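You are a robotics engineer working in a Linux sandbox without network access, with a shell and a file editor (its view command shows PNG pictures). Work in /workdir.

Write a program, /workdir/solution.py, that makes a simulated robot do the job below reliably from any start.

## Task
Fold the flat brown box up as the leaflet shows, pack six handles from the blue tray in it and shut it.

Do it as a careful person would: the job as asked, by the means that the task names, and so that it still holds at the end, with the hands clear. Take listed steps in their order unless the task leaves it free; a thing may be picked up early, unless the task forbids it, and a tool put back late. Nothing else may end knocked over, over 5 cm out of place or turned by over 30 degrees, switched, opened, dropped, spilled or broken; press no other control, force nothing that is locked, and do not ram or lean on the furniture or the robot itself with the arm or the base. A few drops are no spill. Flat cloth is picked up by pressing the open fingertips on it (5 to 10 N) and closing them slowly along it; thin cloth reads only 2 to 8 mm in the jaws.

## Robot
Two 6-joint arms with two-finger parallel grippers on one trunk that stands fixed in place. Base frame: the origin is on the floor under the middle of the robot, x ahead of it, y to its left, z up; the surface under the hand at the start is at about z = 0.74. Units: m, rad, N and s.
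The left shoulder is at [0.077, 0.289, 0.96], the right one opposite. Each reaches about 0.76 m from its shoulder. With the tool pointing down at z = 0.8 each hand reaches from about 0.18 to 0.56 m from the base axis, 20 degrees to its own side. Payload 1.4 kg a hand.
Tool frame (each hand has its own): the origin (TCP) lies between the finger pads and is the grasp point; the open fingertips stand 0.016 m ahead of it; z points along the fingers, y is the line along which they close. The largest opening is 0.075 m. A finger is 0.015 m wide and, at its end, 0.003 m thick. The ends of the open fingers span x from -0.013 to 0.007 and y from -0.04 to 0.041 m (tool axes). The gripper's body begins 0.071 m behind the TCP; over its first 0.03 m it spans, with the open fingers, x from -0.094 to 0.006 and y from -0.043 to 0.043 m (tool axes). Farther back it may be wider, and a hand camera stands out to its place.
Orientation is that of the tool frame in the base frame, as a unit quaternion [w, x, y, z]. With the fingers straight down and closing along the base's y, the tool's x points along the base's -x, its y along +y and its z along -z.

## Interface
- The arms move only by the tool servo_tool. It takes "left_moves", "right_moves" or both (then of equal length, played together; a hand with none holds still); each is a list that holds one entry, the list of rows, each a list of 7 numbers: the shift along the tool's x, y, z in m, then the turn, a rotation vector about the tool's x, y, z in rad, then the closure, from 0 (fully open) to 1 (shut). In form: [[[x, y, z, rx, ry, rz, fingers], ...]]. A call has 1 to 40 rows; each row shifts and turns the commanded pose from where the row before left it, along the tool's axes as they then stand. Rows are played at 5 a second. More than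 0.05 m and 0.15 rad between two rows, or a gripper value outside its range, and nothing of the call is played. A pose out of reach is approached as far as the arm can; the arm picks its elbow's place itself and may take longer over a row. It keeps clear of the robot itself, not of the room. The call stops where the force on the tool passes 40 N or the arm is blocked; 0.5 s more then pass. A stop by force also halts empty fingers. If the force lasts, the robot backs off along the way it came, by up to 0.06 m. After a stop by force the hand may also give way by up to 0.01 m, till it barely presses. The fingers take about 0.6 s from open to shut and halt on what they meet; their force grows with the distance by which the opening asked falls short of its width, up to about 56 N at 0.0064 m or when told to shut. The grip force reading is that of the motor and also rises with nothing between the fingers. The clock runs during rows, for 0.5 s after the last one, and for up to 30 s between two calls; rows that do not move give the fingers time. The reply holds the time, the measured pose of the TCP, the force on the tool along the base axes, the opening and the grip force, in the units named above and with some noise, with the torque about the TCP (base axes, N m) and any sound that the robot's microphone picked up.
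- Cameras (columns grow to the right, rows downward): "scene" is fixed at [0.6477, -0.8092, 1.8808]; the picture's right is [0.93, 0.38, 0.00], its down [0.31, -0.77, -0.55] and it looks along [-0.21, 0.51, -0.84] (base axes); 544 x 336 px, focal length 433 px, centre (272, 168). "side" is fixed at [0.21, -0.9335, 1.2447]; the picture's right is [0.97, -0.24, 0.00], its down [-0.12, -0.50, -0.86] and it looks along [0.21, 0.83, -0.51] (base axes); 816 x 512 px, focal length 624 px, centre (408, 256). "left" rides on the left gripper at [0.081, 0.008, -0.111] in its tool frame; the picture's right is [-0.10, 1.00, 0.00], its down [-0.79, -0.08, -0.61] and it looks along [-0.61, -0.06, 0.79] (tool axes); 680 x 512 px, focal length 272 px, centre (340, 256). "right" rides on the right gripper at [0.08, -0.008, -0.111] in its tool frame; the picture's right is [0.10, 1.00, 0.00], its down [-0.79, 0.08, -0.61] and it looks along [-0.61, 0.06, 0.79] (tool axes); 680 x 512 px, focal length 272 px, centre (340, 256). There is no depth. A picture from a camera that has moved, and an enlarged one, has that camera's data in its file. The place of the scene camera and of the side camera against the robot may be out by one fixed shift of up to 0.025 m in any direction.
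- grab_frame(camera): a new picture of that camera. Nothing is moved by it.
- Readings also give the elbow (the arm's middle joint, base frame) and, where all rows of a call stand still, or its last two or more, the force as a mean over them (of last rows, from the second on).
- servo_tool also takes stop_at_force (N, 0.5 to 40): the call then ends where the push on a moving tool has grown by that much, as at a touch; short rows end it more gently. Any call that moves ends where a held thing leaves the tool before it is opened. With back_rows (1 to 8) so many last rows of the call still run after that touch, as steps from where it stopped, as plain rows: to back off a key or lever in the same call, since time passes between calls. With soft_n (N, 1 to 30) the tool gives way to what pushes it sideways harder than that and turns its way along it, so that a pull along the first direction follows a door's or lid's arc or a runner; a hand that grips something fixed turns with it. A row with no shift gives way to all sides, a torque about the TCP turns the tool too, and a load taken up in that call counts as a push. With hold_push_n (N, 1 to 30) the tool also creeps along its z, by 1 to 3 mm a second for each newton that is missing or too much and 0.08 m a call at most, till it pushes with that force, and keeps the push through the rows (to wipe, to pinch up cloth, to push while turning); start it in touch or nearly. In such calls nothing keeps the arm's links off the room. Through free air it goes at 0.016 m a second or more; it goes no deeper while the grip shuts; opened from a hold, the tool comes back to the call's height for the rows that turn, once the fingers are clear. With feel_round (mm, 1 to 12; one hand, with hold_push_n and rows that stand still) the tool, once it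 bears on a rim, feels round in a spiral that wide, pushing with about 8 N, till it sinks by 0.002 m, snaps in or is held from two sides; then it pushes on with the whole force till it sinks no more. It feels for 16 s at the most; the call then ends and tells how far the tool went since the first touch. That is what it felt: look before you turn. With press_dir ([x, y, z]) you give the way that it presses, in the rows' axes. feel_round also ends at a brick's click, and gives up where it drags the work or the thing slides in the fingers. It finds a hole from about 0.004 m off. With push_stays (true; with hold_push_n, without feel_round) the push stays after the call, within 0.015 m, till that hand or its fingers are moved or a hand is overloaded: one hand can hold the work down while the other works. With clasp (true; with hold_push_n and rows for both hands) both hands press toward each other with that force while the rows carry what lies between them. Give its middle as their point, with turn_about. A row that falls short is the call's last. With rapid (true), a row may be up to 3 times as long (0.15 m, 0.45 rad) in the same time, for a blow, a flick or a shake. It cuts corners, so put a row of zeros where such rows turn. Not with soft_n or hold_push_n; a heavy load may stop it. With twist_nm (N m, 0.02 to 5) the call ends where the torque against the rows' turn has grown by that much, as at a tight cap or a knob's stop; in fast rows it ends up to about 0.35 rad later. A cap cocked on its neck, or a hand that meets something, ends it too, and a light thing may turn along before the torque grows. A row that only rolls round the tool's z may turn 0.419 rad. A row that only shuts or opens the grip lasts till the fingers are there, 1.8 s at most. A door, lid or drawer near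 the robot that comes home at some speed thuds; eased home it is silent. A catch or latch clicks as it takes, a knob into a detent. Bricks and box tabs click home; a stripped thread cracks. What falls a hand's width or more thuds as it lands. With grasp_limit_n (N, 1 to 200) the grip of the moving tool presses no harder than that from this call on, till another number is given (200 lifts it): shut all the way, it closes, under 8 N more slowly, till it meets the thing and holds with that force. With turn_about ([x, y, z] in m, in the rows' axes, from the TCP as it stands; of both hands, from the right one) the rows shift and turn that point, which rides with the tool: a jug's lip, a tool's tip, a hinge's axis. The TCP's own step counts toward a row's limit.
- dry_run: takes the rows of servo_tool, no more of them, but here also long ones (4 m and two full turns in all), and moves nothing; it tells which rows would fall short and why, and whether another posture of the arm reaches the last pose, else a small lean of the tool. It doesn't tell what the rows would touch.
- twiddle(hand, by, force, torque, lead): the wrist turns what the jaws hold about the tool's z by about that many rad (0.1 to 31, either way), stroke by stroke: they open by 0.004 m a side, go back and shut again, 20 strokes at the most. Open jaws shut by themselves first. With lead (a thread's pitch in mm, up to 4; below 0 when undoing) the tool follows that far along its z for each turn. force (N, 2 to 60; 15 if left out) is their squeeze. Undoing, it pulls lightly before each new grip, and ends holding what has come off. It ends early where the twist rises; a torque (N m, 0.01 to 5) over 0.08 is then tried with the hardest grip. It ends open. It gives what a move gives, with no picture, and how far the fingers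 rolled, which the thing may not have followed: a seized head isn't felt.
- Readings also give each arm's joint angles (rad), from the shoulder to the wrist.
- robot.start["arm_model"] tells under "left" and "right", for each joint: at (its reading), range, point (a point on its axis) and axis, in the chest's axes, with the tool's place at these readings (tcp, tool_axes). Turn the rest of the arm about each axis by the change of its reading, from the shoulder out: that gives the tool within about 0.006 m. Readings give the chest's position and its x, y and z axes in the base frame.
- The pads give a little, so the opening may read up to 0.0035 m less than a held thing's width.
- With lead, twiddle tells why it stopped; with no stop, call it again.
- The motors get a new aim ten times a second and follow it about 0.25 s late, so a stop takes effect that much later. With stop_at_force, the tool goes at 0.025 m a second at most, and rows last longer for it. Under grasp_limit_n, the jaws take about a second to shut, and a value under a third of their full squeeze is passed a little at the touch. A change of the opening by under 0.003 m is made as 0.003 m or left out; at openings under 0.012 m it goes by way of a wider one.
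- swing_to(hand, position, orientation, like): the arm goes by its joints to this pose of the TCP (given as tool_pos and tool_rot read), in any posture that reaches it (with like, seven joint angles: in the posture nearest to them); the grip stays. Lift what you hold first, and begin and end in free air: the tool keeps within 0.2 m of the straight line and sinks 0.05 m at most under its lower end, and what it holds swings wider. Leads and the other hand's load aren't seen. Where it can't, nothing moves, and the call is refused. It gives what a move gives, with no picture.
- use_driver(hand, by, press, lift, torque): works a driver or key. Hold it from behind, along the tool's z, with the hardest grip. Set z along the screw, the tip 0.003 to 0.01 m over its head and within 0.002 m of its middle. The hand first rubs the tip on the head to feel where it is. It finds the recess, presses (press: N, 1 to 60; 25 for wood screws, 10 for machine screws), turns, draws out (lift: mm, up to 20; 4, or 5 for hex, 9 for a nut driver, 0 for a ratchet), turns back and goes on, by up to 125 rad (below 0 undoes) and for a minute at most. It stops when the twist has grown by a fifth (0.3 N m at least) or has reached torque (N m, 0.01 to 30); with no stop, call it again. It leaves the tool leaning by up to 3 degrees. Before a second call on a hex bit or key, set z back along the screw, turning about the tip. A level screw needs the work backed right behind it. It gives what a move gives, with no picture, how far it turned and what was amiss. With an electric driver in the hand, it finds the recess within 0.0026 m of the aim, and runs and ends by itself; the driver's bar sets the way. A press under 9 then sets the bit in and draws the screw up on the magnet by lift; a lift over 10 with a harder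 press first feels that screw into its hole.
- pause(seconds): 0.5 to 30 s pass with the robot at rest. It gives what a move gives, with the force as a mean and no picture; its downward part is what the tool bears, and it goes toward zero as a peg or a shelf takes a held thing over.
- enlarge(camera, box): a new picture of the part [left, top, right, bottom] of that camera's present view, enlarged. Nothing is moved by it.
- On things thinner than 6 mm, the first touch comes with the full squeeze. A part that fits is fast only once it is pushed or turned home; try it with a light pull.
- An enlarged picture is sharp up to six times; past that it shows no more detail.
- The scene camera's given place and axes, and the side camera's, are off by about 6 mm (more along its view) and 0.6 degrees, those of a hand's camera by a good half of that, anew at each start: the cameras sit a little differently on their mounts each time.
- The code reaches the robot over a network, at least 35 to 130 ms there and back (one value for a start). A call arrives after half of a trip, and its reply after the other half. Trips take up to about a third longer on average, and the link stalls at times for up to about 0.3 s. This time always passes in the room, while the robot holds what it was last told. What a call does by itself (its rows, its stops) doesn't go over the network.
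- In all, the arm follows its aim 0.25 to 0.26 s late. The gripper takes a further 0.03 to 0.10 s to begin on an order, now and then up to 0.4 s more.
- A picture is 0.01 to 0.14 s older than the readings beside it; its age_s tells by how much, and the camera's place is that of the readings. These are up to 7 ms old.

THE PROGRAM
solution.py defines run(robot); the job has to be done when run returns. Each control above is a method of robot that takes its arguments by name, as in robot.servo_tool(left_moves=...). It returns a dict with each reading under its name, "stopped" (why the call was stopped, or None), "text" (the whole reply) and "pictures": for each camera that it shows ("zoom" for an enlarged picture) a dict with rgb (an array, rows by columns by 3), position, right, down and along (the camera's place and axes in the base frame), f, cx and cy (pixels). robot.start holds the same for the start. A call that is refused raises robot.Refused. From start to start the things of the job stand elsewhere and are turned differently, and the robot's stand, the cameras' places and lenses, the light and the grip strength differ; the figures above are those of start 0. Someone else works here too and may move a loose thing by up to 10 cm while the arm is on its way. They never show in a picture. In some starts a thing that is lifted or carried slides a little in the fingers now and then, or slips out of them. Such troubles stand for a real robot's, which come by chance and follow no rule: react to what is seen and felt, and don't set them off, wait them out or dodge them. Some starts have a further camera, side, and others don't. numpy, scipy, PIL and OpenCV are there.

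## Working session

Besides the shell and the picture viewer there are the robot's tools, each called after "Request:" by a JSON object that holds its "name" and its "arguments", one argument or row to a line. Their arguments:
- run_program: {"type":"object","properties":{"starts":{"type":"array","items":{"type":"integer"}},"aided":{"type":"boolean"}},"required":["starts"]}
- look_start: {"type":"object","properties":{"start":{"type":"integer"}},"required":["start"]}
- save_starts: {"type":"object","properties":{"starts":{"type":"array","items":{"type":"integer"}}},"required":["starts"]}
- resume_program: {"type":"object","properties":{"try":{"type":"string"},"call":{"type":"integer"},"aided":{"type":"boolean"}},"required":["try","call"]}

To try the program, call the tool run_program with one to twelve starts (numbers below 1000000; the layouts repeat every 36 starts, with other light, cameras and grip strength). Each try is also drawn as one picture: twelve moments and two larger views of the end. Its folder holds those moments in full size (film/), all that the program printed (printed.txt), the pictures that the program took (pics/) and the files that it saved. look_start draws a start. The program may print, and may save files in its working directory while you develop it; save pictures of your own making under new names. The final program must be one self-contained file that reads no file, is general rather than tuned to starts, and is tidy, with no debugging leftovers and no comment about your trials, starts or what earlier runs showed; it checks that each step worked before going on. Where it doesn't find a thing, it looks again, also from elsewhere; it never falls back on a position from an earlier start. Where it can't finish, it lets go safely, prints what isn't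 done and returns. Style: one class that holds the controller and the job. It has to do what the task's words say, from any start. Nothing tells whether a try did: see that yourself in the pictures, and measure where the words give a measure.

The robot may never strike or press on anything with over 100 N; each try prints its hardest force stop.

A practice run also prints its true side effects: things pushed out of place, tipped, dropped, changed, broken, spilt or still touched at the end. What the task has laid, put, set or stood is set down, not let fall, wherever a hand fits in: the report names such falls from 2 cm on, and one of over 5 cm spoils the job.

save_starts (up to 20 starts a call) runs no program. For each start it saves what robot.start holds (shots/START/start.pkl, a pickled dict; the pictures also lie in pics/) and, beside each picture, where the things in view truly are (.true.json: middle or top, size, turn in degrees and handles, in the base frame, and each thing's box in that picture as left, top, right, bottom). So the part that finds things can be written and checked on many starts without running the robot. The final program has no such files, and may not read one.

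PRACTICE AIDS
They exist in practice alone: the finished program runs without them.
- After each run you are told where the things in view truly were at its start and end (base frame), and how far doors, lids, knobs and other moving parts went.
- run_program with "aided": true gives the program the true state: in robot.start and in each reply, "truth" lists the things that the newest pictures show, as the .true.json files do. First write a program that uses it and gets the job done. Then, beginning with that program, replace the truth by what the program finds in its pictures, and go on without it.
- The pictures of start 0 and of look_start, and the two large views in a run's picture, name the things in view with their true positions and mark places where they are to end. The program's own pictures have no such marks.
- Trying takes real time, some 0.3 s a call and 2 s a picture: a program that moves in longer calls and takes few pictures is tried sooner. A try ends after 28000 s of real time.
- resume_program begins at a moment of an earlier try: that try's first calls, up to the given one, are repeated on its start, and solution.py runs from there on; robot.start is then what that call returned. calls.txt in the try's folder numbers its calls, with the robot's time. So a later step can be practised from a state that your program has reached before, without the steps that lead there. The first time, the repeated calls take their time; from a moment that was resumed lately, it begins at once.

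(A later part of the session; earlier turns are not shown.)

```bash
cd /workdir; cat src/c_ctl.py
```

```text
# ---------------------------------------------------------------- the controller and the job

ERRORS = {'left': slice(0, 9), 'right': slice(9, 18)}
PARK = {'left': pose([0.27, 0.27, 0.96], axes(-UP, [-1, 0, 0])), 'right': pose([0.27, -0.33, 0.96], axes(-UP, [-1, 0, 0]))}
LOCAL_SPREAD = np.r_[[0.0008] * 3, [rad(0.35)] * 3]
TRAVEL_HEIGHT = TABLE + 0.11
MAP_STEP = 0.005
MAP = np.stack(np.meshgrid(np.arange(0.15, 0.8, MAP_STEP), np.arange(-0.7, 0.4, MAP_STEP), TABLE, indexing='ij'), -1)[:, :, 0]
PLACES = A(list(itertools.product(np.arange(0.36, 0.53, 0.01), np.arange(-0.3, -0.01, 0.01), rad(np.arange(-20, 21, 5)))))
LEAST_ROOM = {'left': 0.22, 'right': 0.15}
FULL_WIDTH = 75
PRESS = 19.5
UPRIGHT = 87.5
FLAPS = {'far side': (48, 40), 'near side': (48, 40), 'far wing': (39.3, 15), 'near wing': (39.3, 15), 'flap': (38, 30)}
# Rolling the inner wall over: the inner fingertip's x and z, the roll, the outer one's x, and the push inward and down.
ROLL_OVER = ((-15, 73, -36, 18, 5, 3), (-22, 69, -36, 18, 4.5, 4), (-26, 63, -35, 16, 4, 5.5), (-29, 56, -33, 12, 3.5, 6.5),
             (-31, 48, -29, 8, 3, 8), (-31, 40, -22, 5, 3, 8.5), (-31, 32, -15, 4, 3, 8.5), (-30, 25, -8, 3, 3, 8),
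             (-28, 18, -2, 2, 3, 7), (-26, 16, 0, 2, 4, 5))
SLOTS = [(u, v) for u in (35, -35) for v in (-39, 35, -2)]

Reach = collections.namedtuple('Reach', 'hand options poses cost')  # the ways to do a step, and the tip poses of each


class Unfinished(Exception):
    """A step that could not be done."""


class Lost(Exception):
    """The box is not where it was thought to be."""


class BoxPacker:
    """Moves the arms, keeps track of the box and does the job step by step."""

    def __init__(self, robot):
        self.robot, self.reading = robot, robot.start
        self.command = {hand: self.measured(hand) for hand in HANDS}
        self.width = {hand: FULL_WIDTH for hand in HANDS}
        self.trim = {hand: np.zeros(6) for hand in HANDS}
        self.local = {hand: np.zeros(6) for hand in HANDS}
        self.angles = {name: 0.0 for name in HINGES}
        self.extra = {hand: np.zeros(3) for hand in HANDS}
        self.mount, self.grasp = {}, {}
        self.state = self.cover = self.free = self.table_edge = None

    # ------------------------------------------------------------ what is known

    def start_estimate(self, place, spread):
        """Sets up the estimate: each arm's errors, which nearly cancel at the work, and the box's place."""
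        self.state, self.cover = np.r_[np.zeros(18), place], np.diag(np.r_[np.zeros(18), spread] ** 2)
        work = pose([place[0], place[1], TABLE + 0.02], axes(-UP, [-1, 0, 0]))
        for hand, part in ERRORS.items():
            site = work if hand == 'right' else pose([0, 0.15, 0]) @ work
            self.state[part][:6] = JOINT_OFFSET
            spread = np.diag(np.r_[JOINT_SPREAD, [0.004 if hand == 'right' else 0.012] * 3])
            spread[6:, :6] = -posture(hand, site)['J'][:3] * JOINT_SPREAD
            self.state[part][6:] = -posture(hand, site)['J'][:3] @ JOINT_OFFSET
            self.cover[part, part] = spread @ spread.T

    @property
    def B(self):
        return place_pose(self.state[-3:])

    def doubt(self, shift, turn):
        """The box may have moved by about so many millimetres and degrees."""
        self.cover[-3:, -3:] += np.diag([shift / 1000, shift / 1000, rad(turn)]) ** 2

    def measured(self, hand):
        w, x, y, z = self.reading[hand + '_tool_rot']
        return pose(self.reading[hand + '_tool_pos'], Rotation.from_quat([x, y, z, w]).as_matrix())

    def gap(self, hand):
        return self.reading[hand + '_finger_gap'] * 1000

    def tool(self, hand):
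        return nudged(true_tool(hand, self.measured(hand), self.state[ERRORS[hand]]), self.local[hand])

    def tip(self, hand):
        """The pose of the point between the fingertips, in the box frame."""
        return inv(self.B) @ self.tool(hand) @ TIP

    # ------------------------------------------------------------ moving

    def aim(self, hand, tip, force=(0, 0, 0), at=None):
        """The command that puts the fingertips at tip and lets them push there, or at another point (box frame)."""
        B, errors = self.B, self.state[ERRORS[hand]]
        T = pose(-errors[6:]) @ nudged(B @ tip @ inv(TIP), -self.local[hand]) @ inv(FINGER_SET)
        arm, force = posture(hand, T), B[:3, :3] @ force
        lever = move(B, tip[:3, 3] if at is None else at) - (B @ tip @ inv(TIP))[:3, 3]
        give = arm['J'].T @ np.r_[force, np.cross(lever, force)] / STIFFNESS
        return forward(hand, arm['q'] - errors[:6] - sag(T, arm['J']) + self.trim[hand] + give)

    def play(self, hand, path, **options):
        """Plays (command, width in millimetres) pairs, with rows put in between as needed. True if all were played."""
        rows, commands, last = [], [], self.command[hand]
        for target, width in path:
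            step = difference(target, last)
            count = int(max(norm(step[:3]) / 0.047, norm(step[3:]) / 0.147)) + 1
            for k in range(1, count + 1):
                commands.append(nudged(last, step * k / count))
                row = difference(inv(([self.command[hand]] + commands)[-2]) @ commands[-1], np.eye(4))
                rows.append([*map(float, row), float(np.clip(1 - width / FULL_WIDTH, 0, 1))])
            last, self.width[hand] = target, width
        for k in range(0, len(rows), 40):
            self.reading = self.robot.servo_tool(**{hand + '_moves': [rows[k:k + 40]]}, **options)
            self.command[hand] = commands[k:k + 40][-1]
            if self.reading['stopped'] or 'out of reach' in self.reading['text']:
                self.command[hand] = self.measured(hand)
                return False
        return True

    def go(self, hand, *commands, width=None, rest=0, **options):
        width = self.width[hand] if width is None else width
        return self.play(hand, [(T, width) for T in commands + commands[-1:] * rest], **options)

    def grip(self, hand, width, **options):
        return self.go(hand, self.command[hand], width=width, **options)

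    def wait(self, seconds):
        self.reading = self.robot.pause(seconds=seconds)

    def travel(self, hand, target, width=None, height=TRAVEL_HEIGHT):
        """Goes through free air to a command: up, across by the joints, and down."""
        if norm(difference(self.measured(hand), self.command[hand])[3:]) > rad(1.5):
            self.command[hand] = self.measured(hand)
        obstacles, ways = self.obstacles(hand), []
        for rise in (0, 0.04, 0.08, 0.13):
            lifted = lambda T: eased(hand, raised(T, max(0.0, height + rise - T[2, 3]) * 1000))
            q0, q1 = posture(hand, lifted(self.command[hand]))['q'], posture(hand, lifted(target))['q']
            count = int(max(abs(q1 - q0).max() / 0.11, norm(target[:3, 3] - self.command[hand][:3, 3]) / 0.04)) + 1
            across = [lifted(forward(hand, q0 + (q1 - q0) * k / count)) for k in range(count + 1)]
            ways.append((min(0.012, clearance(np.vstack([arm_balls(hand, T) for T in across]), obstacles)) - rise / 100, across))
            if ways[-1][0] > 0.01:
                break
        free, across = max(ways, key=lambda way: way[0])
        if free < 0.004:
            self.note('tight', None, hand, round(free * 1000))
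        return self.go(hand, *across, target, width=width, rest=1)

    def approach(self, hand, tip, width, height=TRAVEL_HEIGHT):
        self.trim[hand], self.extra[hand] = np.zeros(6), np.zeros(3)
        return self.travel(hand, self.aim(hand, inv(self.B) @ eased(hand, self.B @ tip @ inv(TIP)) @ TIP), width, height)

    def settle(self, hand, tip):
        """Goes to a pose in free air and takes out what the joints' friction leaves of the way."""
        self.go(hand, self.aim(hand, tip), rest=1)
        for _ in range(2):
            miss = difference(tip, self.tip(hand))
            if norm(miss[:2]) < 0.0012 and abs(miss[2]) < 0.003 and norm(miss[3:]) < rad(0.6):
                break
            wanted = posture(hand, self.aim(hand, tip))['q'] - self.trim[hand]
            self.trim[hand] += np.clip(0.7 * (wanted - posture(hand, self.measured(hand))['q']), -0.05, 0.05)
            self.go(hand, self.aim(hand, tip), rest=1)

    def follow(self, hand, tip, at, width, force, limit=4, **options):
        """One step against springy card: pushes at a point, and learns how much more force the next step needs."""
        self.play(hand, [(self.aim(hand, tip, force + self.extra[hand], at), width)] * 2, **options)
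        T = self.B @ tip @ inv(TIP)
        J = posture(hand, T)['J']
        J = self.B[:3, :3].T @ (J[:3] + np.cross(J[3:].T, move(self.B, at) - T[:3, 3]).T)
        miss = at - move(self.tip(hand) @ inv(tip), at)
        self.note('follow', hand, np.round(force + self.extra[hand], 1), np.round(miss * 1000))
        extra = 0.8 * self.extra[hand] + 0.6 * np.linalg.solve(J / STIFFNESS @ J.T, miss)
        self.extra[hand] = extra * min(1, limit / norm(extra))
        return miss

    def lift_off(self, hand, height):
        """Takes a pressing hand straight up from where it really is."""
        tip = self.tip(hand)
        self.go(hand, self.aim(hand, raised(tip, 6)), eased(hand, self.aim(hand, raised(tip, height))), rest=1)

    def park(self, hand):
        if norm(difference(self.command[hand], PARK[hand])) > 0.01:
            self.travel(hand, PARK[hand], FULL_WIDTH)

    # ------------------------------------------------------------ planning

    def card(self, without=()):
        """Points along the card's edges as it is folded now (box frame)."""
        panels = panel_poses(np.eye(4), self.angles)
        return np.vstack([move(panels[name], EDGE_POINT[EDGE_PANEL == k]) for k, name in enumerate(NAMES)
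                          if name not in without or name == 'base'])

    def obstacles(self, hand, handled=(), avoid=()):
        """Balls over the raised card and over the other arm: as it stands and at the poses to avoid, or parked for None."""
        other = HANDS[hand == 'left']
        tools = [PARK[other]] if avoid is None else [self.measured(other)] + [self.B @ tip @ inv(TIP) for tip in avoid]
        balls = [arm_balls(other, T) + [0, 0, 0, 0.012] for T in tools]
        if self.state is not None:
            card = move(self.B, self.card(handled))
            balls.append(np.c_[card, np.full(len(card), CARD / 2)][card[:, 2] > TABLE + 0.012])
        return np.vstack(balls)

    def rate(self, reach, handled=(), avoid=(), fixed=None):
        """The option whose poses leave most room to joint limits, card and the other arm, and how good it is."""
        obstacles, rated = self.obstacles(reach.hand, handled, avoid), []
        for option in reach.options:
            tools = self.B @ A(reach.poses(option)) @ inv(TIP)
            room = joint_angles(reach.hand, tools)[1].min()
            rated.append([min(room, 0.25) + min(room - 0.08, 0) * 5 - reach.cost(option), room, tools, option])
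        best = (-np.inf,)
        for worth, room, tools, option in sorted(rated, key=lambda entry: -entry[0]):
            if worth > best[0]:
                balls = [arm_balls(reach.hand, T) for T in tools]
                free = min(clearance(np.vstack(balls[:fixed]), obstacles), body_clearance(np.vstack(balls)))
                best = max(best, (worth + min(free - 0.008, 0) * 25, option, room, free), key=lambda entry: entry[0])
        return best

    def choose(self, reach, handled=(), avoid=(), fixed=None):
        _, option, room, free = self.rate(reach, handled, avoid, fixed)
        self.note('choose', reach.hand, option, 'room %.2f free %.0f' % (room, free * 1000))
        return option

    def arrange(self, needs, later=(), bearing=(), swept=()):
        """Moves the box if the arms would not reach the work on it, or if it has too little table under or around it.

        The points in bearing will be pressed on, and those in swept must be free for a finger (mm).
        """
        def ease(reach, places):
            tools = A([reach.poses(option) for option in reach.options]) @ inv(TIP)
            return joint_angles(reach.hand, A([place_pose(p) for p in places])[:, None, None] @ tools)[1].min(2).max(1)

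        def spread(points, places):
            turned = (points[:, 0] + 1j * points[:, 1]) * np.exp(1j * places[:, 2:]) + places[:, :1] + 1j * places[:, 1:2]
            return np.stack([turned.real, turned.imag])

        def gaps(points, places):
            return map_coordinates(self.free, (spread(points, places) - MAP[0, 0, :2, None, None]) / MAP_STEP, order=1).min(1)

        here, card = self.state[None, -3:].copy(), self.card()[::2]
        outline, bearing = card[card[:, 2] < 0.04, :2], A([(-40, 70), (-40, -120), *bearing]) / 1000
        wanted = np.vstack([outline, A(swept).reshape(-1, 2) / 1000])
        borne = lambda places: spread(bearing, places)[0].min(1) - self.table_edge
        served = min(ease(reach, here)[0] - LEAST_ROOM[reach.hand] for reach in needs)
        if swept:
            self.survey()
        if served > 0 and borne(here)[0] > 0 and here[0, 0] > 0.345 and (not swept or gaps(wanted[-len(swept):], here)[0] > 0.008):
            return
        if not swept:
            self.survey()
        places = PLACES[(borne(PLACES) > 0.004) & (gaps(wanted, PLACES) > 0.013)]
        for share in (0.15, 0.3, 0.5, 0.75):
            places = places[gaps(outline, here + (places - here) * share) > min(0.01, gaps(outline, here)[0] - 0.003)]
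        if not len(places):
            return self.note('arrange', None, 'no place')
        now = np.minimum.reduce([ease(reach, places) for reach in needs])
        worth = 3 * np.minimum(now, 0.27) - norm((places - here) * [0.5, 0.5, 0.05], axis=1)
        for reach in later:
            worth += 0.5 * np.clip(ease(reach, places), 0, 0.22)
        place = places[worth.argmax()]
        self.note('arrange', None, np.round(here[0] * [1000, 1000, 57.3]), '%.2f ->' % served, np.round(place * [1000, 1000, 57.3]), '%.2f' % now[worth.argmax()])
        if norm((place - here[0]) * [1, 1, 0.15]) > 0.009:
            self.carry(place)

    def note(self, *words):
        pass

    # ------------------------------------------------------------ looking

    def picture(self, hand):
        view = prepare(self.robot.grab_frame(camera=hand)['pictures'][hand])
        if hand not in self.mount:
            self.mount[hand], _ = fit_mount(view, inv(self.measured(hand)) @ camera_pose(view), self.gap(hand) / 1000)
        return view

    def camera(self, hand, state):
        """The pose of a hand's camera for a state that begins with the tool's passing error."""
        return nudged(true_tool(hand, self.measured(hand), state[6:][ERRORS[hand]]), state[:6]) @ self.mount[hand]

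    def fit(self, hand, view, place, angles, free, reaches):
        state, cover = np.r_[np.zeros(6), self.state[:-3], place], np.diag(np.r_[LOCAL_SPREAD ** 2, np.zeros(21)])
        cover[6:, 6:] = self.cover
        return fit_box(view, lambda x: self.camera(hand, x), state, cover, angles, free, reaches)

    def accept(self, hand, found):
        self.local[hand], self.state = found['state'][:6], found['state'][6:]
        self.cover, self.angles = found['cover'][6:, 6:], found['angles']


    def overlook(self, hand, x, y, pitch):
        """A picture from high above, and the camera's pose."""
        self.travel(hand, eased(hand, pose([x, y, TABLE + 0.22], rot([0, -rad(pitch), 0]) @ axes(-UP, [-1, 0, 0]))), FULL_WIDTH)
        return self.picture(hand), self.camera(hand, np.r_[np.zeros(6), self.state])

    def survey(self):
        """Maps how far each spot of the table is from the things that stand on it, and finds the table's near edge."""
        seen = {key: np.zeros(MAP.shape[:2], bool) for key in ('brown', 'blue', 'wood')}
        self.park('left')
        for hand, x, y, pitch in (('right', 0.42, -0.38, 22), ('right', 0.32, -0.22, 0), ('right', 0.42, -0.2, 22), ('left', 0.40, 0.08, 12)):
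            view, C = self.overlook(hand, x, y, pitch)
            for key in seen:
                seen[key] |= sample(view[key], pixels(view, C, MAP), 0, 0) > 0
        self.park('left')
        xs, ys = MAP[:, 0, 0], MAP[0, :, 1]
        wood = seen['wood'][:, (ys > -0.45) & (ys < -0.05)].mean(1)
        self.table_edge = xs[(wood < 0.5) & (xs < self.state[-3])].max(initial=xs[0])
        free = cv2.morphologyEx(seen['brown'].astype(np.uint8), cv2.MORPH_CLOSE, np.ones((3, 3))) | (MAP[..., 0] < self.table_edge + 0.03)
        free = (free & ~seen['blue']).astype(np.uint8)
        self.free = (cv2.distanceTransform(free, cv2.DIST_L2, 5) - cv2.distanceTransform(1 - free, cv2.DIST_L2, 5)) * MAP_STEP
        self.note('survey', None, round(self.table_edge, 3))

    def calibrate(self):
        """Looks at the blank from several sides, which tells each arm's errors."""
        for hand, views in (('right', (((0, 0, 130), -UP, [-1, 0, 0]), ((0, -30, 100), [0.3, 0, -1], [0, -1, 0]),
                                       ((0, -30, 100), [0, 0.3, -1], [-0.3, 1, 0]))),
                            ('left', (((0, 110, 110), [0, -0.4, -1], [-1, 0, 0]), ((0, 130, 100), [0, -0.5, -1], [-0.3, 1, 0])))):
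            for point, z, x in views:
                self.approach(hand, pose(mm(*point), axes(z, x)), FULL_WIDTH)
                self.look(hand, rough=True)
            self.park(hand)
```

```bash
cd /workdir; cat src/d_job.py | sed -n 1,260p
```

```text
    # ------------------------------------------------------------ where the fingers go

    @staticmethod
    def crease(name, along=0.0):
        """A frame on the table under a panel's crease, with x pointing out over the panel."""
        panel = PANELS[name]
        return pose(panel['point'] * [1, 1, 0], rot(UP * panel['way'])) @ pose(mm(0, along, 0))

    def fingers_at(self, name, stance, x, z, roll, width=0):
        """Puts the inner fingertip at (x, z) in a crease's frame, and the outer one roll degrees above it.

        A stance is a place along the crease, the side that the hand faces and its lean along the crease.
        Gives the tip pose, the inner fingertip's place and the opening.
        """
        (along, side, lean), R = stance, rot([0, -rad(roll), 0])
        crease = self.crease(name, along)
        middle = mm(x, 0, z + 6 * abs(np.sin(rad(lean)))) + R @ mm(width / 2, 0, 0)
        return crease @ pose(middle, R @ rot([rad(lean), 0, 0]) @ axes(-UP, [0, side, 0])), move(crease, mm(x, 0, z)), width

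    def reach(self, hand, name, spots, leans, keys):
        """The stances at a crease in which a hand may go through the keys (x, z, roll and perhaps the opening)."""
        return Reach(hand, list(itertools.product(spots, (1, -1), leans)),
                     lambda stance: [self.fingers_at(name, stance, *key)[0] for key in keys],
                     lambda stance: abs(stance[2]) / 150 + abs(stance[0] - spots[0]) / 1000)

    def press_on(self, hand, tip, force):
        """Comes down slowly on something from just above it, and pushes with a force (box frame)."""
        self.go(hand, *[self.aim(hand, raised(tip, z)) for z in (10, 6, 3, 0, -3, -6)],
                *[self.aim(hand, tip, A(force) * share) for share in (0.45, 0.75, 1, 1)])

    # ------------------------------------------------------------ holding and moving the box

    def pin_reach(self, spots):
        def tip(option):
            spot, lean, heading = option
            R = axes([-np.tan(rad(lean[0])), -np.tan(rad(lean[1])), -1], [np.cos(rad(heading)), np.sin(rad(heading)), 0])
            return pose(mm(*spot, 2.8 + 6 * abs(R[2, 0]) + 2.6 * abs(R[2, 1])), R)

        return Reach('left', list(itertools.product(spots, ((0, 20), (0, 33), (-18, 30)), (90, 135, 180))),
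                     lambda option: [tip(option), raised(tip(option), 50)], lambda option: norm(option[1]) / 300)

    def hold_reach(self, hand, walls, spots, leans, places=()):
        def tip(option):
            angle, middle = self.angles[option[0]], -3.4 if option[0] == 'front' else 0
            return self.fingers_at(option[0], option[1:], middle + 21 * np.cos(rad(angle)), 21, angle - 90)[0]

        return Reach(hand, list(itertools.product(walls, spots, (1, -1), leans)),
                     lambda option: [tip(option), raised(tip(option), 45)]
                     + [inv(self.B) @ place_pose(place) @ tip(option) for place in places],
                     lambda option: abs(option[3]) / 200 + abs(option[1] - spots[0]) / 500)

    def hold(self, reach, avoid=()):
        """Takes a wall between the fingers."""
        hand, walls = reach.hand, {option[0] for option in reach.options}
        option = self.choose(reach, walls | ({'rim', 'inner', 'far front ear', 'near front ear'} if 'front' in walls else set()), avoid, 2)
        self.approach(hand, raised(reach.poses(option)[0], 55), 36)
        self.look(hand, [option[0]])
        self.settle(hand, reach.poses(option)[0])
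        self.grip(hand, 0, grasp_limit_n=50)
        self.note('hold', hand)
        if not 1 < self.gap(hand) < 12:
            raise Lost
        self.angles[option[0]] = 90
        self.grasp[hand] = reach.poses(option)[0]
        self.go(hand, self.aim(hand, self.grasp[hand]), rest=1)

    def let_go(self, hand):
        self.go(hand, self.aim(hand, self.tip(hand)))
        self.grip(hand, 30)
        self.lift_off(hand, 55)
        self.grasp.pop(hand, None)
        self.doubt(3, 1.5)

    def carry(self, place):
        """Draws the box over the table to another place: by a side wall, or else under two fingertips."""
        start, walls = self.state[-3:].copy(), [name for name in ('far side', 'near side') if self.angles[name] > 80]
        count = int(norm((place - start) * [1, 1, 0.2]) / 0.01) + 1
        steps = [start + (place - start) * k / count for k in range(count + 1)]
        if walls:
            self.hold(self.hold_reach('right', walls, (0, 20, -20), (0, -8, 8), [place]))
            grasp, force = self.grasp['right'], np.zeros(3)
        else:
            tip = lambda option: pose(mm(0, -35, 2.8), rot([0, -rad(option[1]), 0]) @ axes(-UP, [option[0], 0, 0]))
            grasp = tip(self.choose(Reach('right', list(itertools.product((-1, 1), (0, 12, 24))),
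                                          lambda option: [tip(option), inv(self.B) @ place_pose(place) @ tip(option)],
                                          lambda option: option[1] / 200)))
            force = A([0, 0, -8.0])
            self.approach('right', raised(grasp, 50), FULL_WIDTH)
            self.look('right')
            self.settle('right', raised(grasp, 10))
            self.press_on('right', grasp, force)
            force[:2] = 3 * self.B[:2, :2].T @ (place - start)[:2] / max(norm((place - start)[:2]), 0.02)
        self.go('right', *[self.aim('right', inv(self.B) @ place_pose(step) @ grasp, force) for step in steps], rest=1)
        self.state[-3:] = place
        if walls:
            self.settle('right', grasp)
        B = self.B @ self.tip('right') @ inv(grasp)
        self.state[-3:] = *(self.B @ self.tip('right'))[:2, 3] - B[:2, :2] @ grasp[:2, 3], np.arctan2(B[1, 0], B[0, 0])
        if walls:
            self.let_go('right')
        else:
            self.lift_off('right', 70)
        self.doubt(6, 3)
        self.look('right', rough=True)
        self.note('off', 'right', 'carried', np.round(self.state[-3:] * [1000, 1000, 57.3]))

    # ------------------------------------------------------------ the side walls

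    def side_reaches(self, name):
        k = np.sign(PANELS[name]['point'][0])
        return [self.reach('right', name, (0, 20, -20), (0, -10, 10, -20, 20),
                           ((-20, 40, -2, 75), (-20, 3, 26, 66), (52, 0, -8, -40), (20, 38, -2, -40), (-32, 14, 0, -40))),
                self.pin_reach([(-k * u, v) for u in (25, 45) for v in (35, 55)])]

    def nip_side(self, name, stance):
        """One finger stands on the base, the other one grips the flat wall's edge, and a roll of the hand bends it up."""
        def press(width, roll, force=19.5):
            tip, at, _ = self.fingers_at(name, stance, -20, 2.8, roll, width)
            return self.aim('right', tip, self.crease(name)[:3, :3] @ [-force / 14, 0, -force], at + (tip[:3, 3] - at) * 0.8 * (roll < 0))

        hover = lambda z: self.fingers_at(name, stance, -20, z, -2.2, FULL_WIDTH)[0]
        self.grip('right', FULL_WIDTH)
        self.settle('right', hover(10))
        self.go('right', *[self.aim('right', hover(z)) for z in (6, 3, 0, -3, -5)], *[press(FULL_WIDTH, -2.2, force) for force in (7, 13, 19.5)], rest=1)
        self.note('planted', 'right', name)
        self.go('right', press(68, -2.2), width=SQW, rest=1, grasp_limit_n=SQ)
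        self.note('shut', 'right', name)
        self.play('right', [(press(68 - roll / 8, roll), SQW) for roll in ROLLS] + [(press(70, roll, force), 70) for roll, force in ((ROLLS[-1] - 3, 17), (14, 12), (6, 6))])
        self.go('right', self.aim('right', hover(25)))

    def fold_side(self, name, later):
        """The left hand holds the blank down, while a right finger lifts a side wall by its edge and folds it right over."""
        pushing, pin = self.side_reaches(name)
        self.arrange([pushing, pin], later, [(np.sign(PANELS[name]['point'][0]) * 137, v) for v in (-20, 20)])
        stance, crease = self.choose(pushing, [NAMES[k] for k in carried_by(name)], None), self.crease(name)[:3, :3]
        finger = lambda x, z, roll: self.fingers_at(name, stance, x, z, roll, -40)[:2]
        edge = lambda angle, below: (48 * np.cos(rad(angle)), max(0, 48 * np.sin(rad(angle)) - below))
        self.approach('right', self.fingers_at(name, stance, -20, edge(self.angles[name], -30)[1], -2, FULL_WIDTH)[0], FULL_WIDTH)
        self.look('right', [name])
        weight = pin.poses(self.choose(pin, avoid=pushing.poses(stance)))[0]
        self.approach('left', raised(weight, 45), 0)
        self.press_on('left', weight, crease @ [2.5, 0, -15])
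        self.note('pinned', 'left')
        for _ in range(4):
            if self.angles[name] < 7:
                self.nip_side(name, stance)
                self.look('right', [name])
                self.note('off', 'right', 'nipped')
        angle = self.angles[name]
        push = lambda x, z, roll, inward, up: self.aim('right', finger(x, z, roll)[0], crease @ [-inward, 0, up], finger(x, z, roll)[1])
        self.go('right', push(edge(angle, 0)[0] + 6, edge(angle, -15)[1], -8, 0, 0), width=40)
        if angle < 45:
            x, z = edge(angle, 12)
            self.settle('right', finger(x + 5, z + 8, -8)[0])
            self.go('right', *[push(x + 5, z + dz, -8, 0, 0) for dz in (5, 2, -1)], push(x + 4, z, -8, 0, -3 * (z == 0)),
                    *[push(x, z, -8, inward, -2.5 * (z == 0)) for inward in (2, 4, 5.5, 5.5)],
                    *[push(*edge(a, 48 * np.sin(rad(angle)) - z), -8, 5.5, 1) for a in np.linspace(angle, 55, 6)[1:]])
            self.note('st', 'right', 'lifted')
        else:
            self.settle('right', finger(edge(angle, 0)[0] + 5, edge(angle, 12)[1], -4)[0])
        for a, below, inward in ((62, 8, 4), (76, 11, 4.5), (90, 12, 5)):
            if a > angle:
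                self.follow('right', *finger(*edge(a, below), -2), 40, crease @ [-inward, 0, 0])
        for a, force in ((105, 4.8), (120, 5.5), (133, 7), (143, 9.5), (148, 12)):
            self.follow('right', *finger(*behind((37,), (a,), 0, -100), 0), 40, crease @ A([-np.sin(rad(a)), 0, np.cos(rad(a))]) * force, 3)
        self.note('st', 'right', 'over')
        self.wait(3)
        self.go('right', *[self.aim('right', finger(*behind((39,), (a,), 0, -100), 0)[0], crease @ [0, 0, -f]) for a, f in ((140, 4), (130, 2), (115, 0), (95, 0), (72, 0))])
        self.lift_off('right', 55)
        self.lift_off('left', 60)
        self.park('left')
        self.doubt(4, 2)
        self.look('right', [name])
        self.note('off', 'right', name)

    # ------------------------------------------------------------ the ears

    def ear_grasp(self, name, angle, lean, wall_angle=88):
        k, e = np.sign(PANELS[name]['point'][:2])
        M = panel_poses(np.eye(4), dict(self.angles, **{PANELS[name]['parent']: wall_angle, name: angle}))[name]
        return pose(move(M, mm(k * 108.5, e * 111, 1.4)), M[:3, :3] @ axes([-k, 0, 0], [0, k * e, 0]) @ rot([0, rad(lean), 0]))

    def ear_reach(self, name):
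        return Reach('right', (0, -12, 12, -24, 24),
                     lambda lean: [raised(self.ear_grasp(name, self.angles[name], lean), 45)]
                     + [self.ear_grasp(name, angle, lean) for angle in np.linspace(self.angles[name], 155, 5)],
                     lambda lean: abs(lean) / 150)

    def twist_ear(self, name, later):
        """The left hand holds the blank down, while the right one pinches an ear and turns it well past square."""
        wall, reach, pin = PANELS[name]['parent'], self.ear_reach(name), self.pin_reach(((0, 160), (-55, 160), (55, 160)))
        self.arrange([reach, pin], later, [PANELS[name]['point'][:2] * [800, 1000]])
        lean = self.choose(reach, NAMES)
        start = lambda: self.ear_grasp(name, self.angles[name], lean, self.angles[wall])
        self.approach('right', raised(start(), 55), 36)
        self.look('right', [name, wall])
        weight = pin.poses(self.choose(pin, avoid=reach.poses(lean)))[0]
        self.approach('left', raised(weight, 45), 0)
        self.press_on('left', weight, [0, 0, -12])
        self.note('pinned', 'left')
        self.settle('right', start())
        self.grip('right', 0, grasp_limit_n=40)
        self.note('pinch', 'right', name)
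        twist = lambda a, b, count: [self.aim('right', self.ear_grasp(name, angle, lean), [0, 0, -12]) for angle in np.linspace(a, b, count)]
        if self.gap('right') > 1:
            self.go('right', *twist(self.angles[name], 157, 22))
            self.wait(5)
            self.note('over', 'right', name)
            self.go('right', *twist(157, 90, 9), self.aim('right', self.ear_grasp(name, 90, lean)), rest=1)
            self.angles[name] = 90
        self.grip('right', 25)
        self.lift_off('right', 60)
        self.lift_off('left', 40)
        self.park('left')
        self.doubt(3, 1.5)
        self.look('right', [name, wall])
        self.note('off', 'right', name)

    # ------------------------------------------------------------ the front wall

    def front_reaches(self, keys, leans):
        return [self.reach('left', 'front', (10,), leans, keys), self.hold_reach('right', ('near side', 'far side'), (0, 25, -25), (0, -8, 8))]

    def push_front(self, stance, front, rim, inner, short, roll, force):
        """One step with the shut fingers behind the inner wall."""
        total = rad(front + rim + inner)
        place = self.fingers_at('front', stance, *behind((48.2, 6.8, 45), (front, rim, inner), short, roll), roll)
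        self.follow('left', *place, force * A([0, -np.sin(total), np.cos(total)]))

    def raise_front(self, later):
        """The right hand tips the box, so that the left one gets under the front wall and can stand it up."""
        pushing, holding = self.front_reaches(((115, 8, -42), (87, 7, -42), (0, 73, -36)), (0, -12, 12))
        self.arrange([pushing, holding], later, swept=[(u, 200) for u in (-30, -10, 10)])
        stance = self.choose(pushing, ('front', 'rim', 'inner'), None, 1)
        at = lambda x, z, roll=-42: self.fingers_at('front', stance, x, z, roll)[0]
        self.hold(holding, pushing.poses(stance))
        self.approach('left', raised(at(115, 8), 40), 0)
        self.look('left')
        self.settle('left', at(115, 8))
        self.go('right', self.aim('right', turn_about(mm(0, -330, 0), [rad(4), 0, 0]) @ self.grasp['right']), rest=1)
        self.go('left', *[self.aim('left', at(x, 7)) for x in (100, 87)])
        self.press_on('right', self.grasp['right'], [0, 0, -19])
        for front in (18, 28, 42, 58, 74, 88):
            self.push_front(stance, front, 9, 7, np.interp(front, [18, 60], [15, 25]), np.interp(front, [20, 90], [-42, -36]), 1.5)
        self.note('st', 'left')
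        self.go('left', *[self.aim('left', at(x, z)) for x, z in ((20, 72), (55, 62), (85, 75), (90, 110))], rest=1)
        self.let_go('right')
        self.angles['front'] = 49
        self.look('left', ['front', 'rim', 'inner'])
        self.note('off', 'left')

    def roll_reaches(self):
        return self.front_reaches(((60, 70, -40), (-15, 73, -36, 40), (-31, 40, -22, 38), (-28, 16, 0, 30), (-8, 15, 0, 10)),
                                  (0, -12, 12, -22, 22))

    def roll_front(self, later):
        """Stands the front wall up, rolls the inner wall over the ears and squeezes its tabs into their slots."""
        rolling, holding = self.roll_reaches()
        self.arrange([rolling, holding], later, swept=[(u, 100) for u in (-30, -10, 10)])
```

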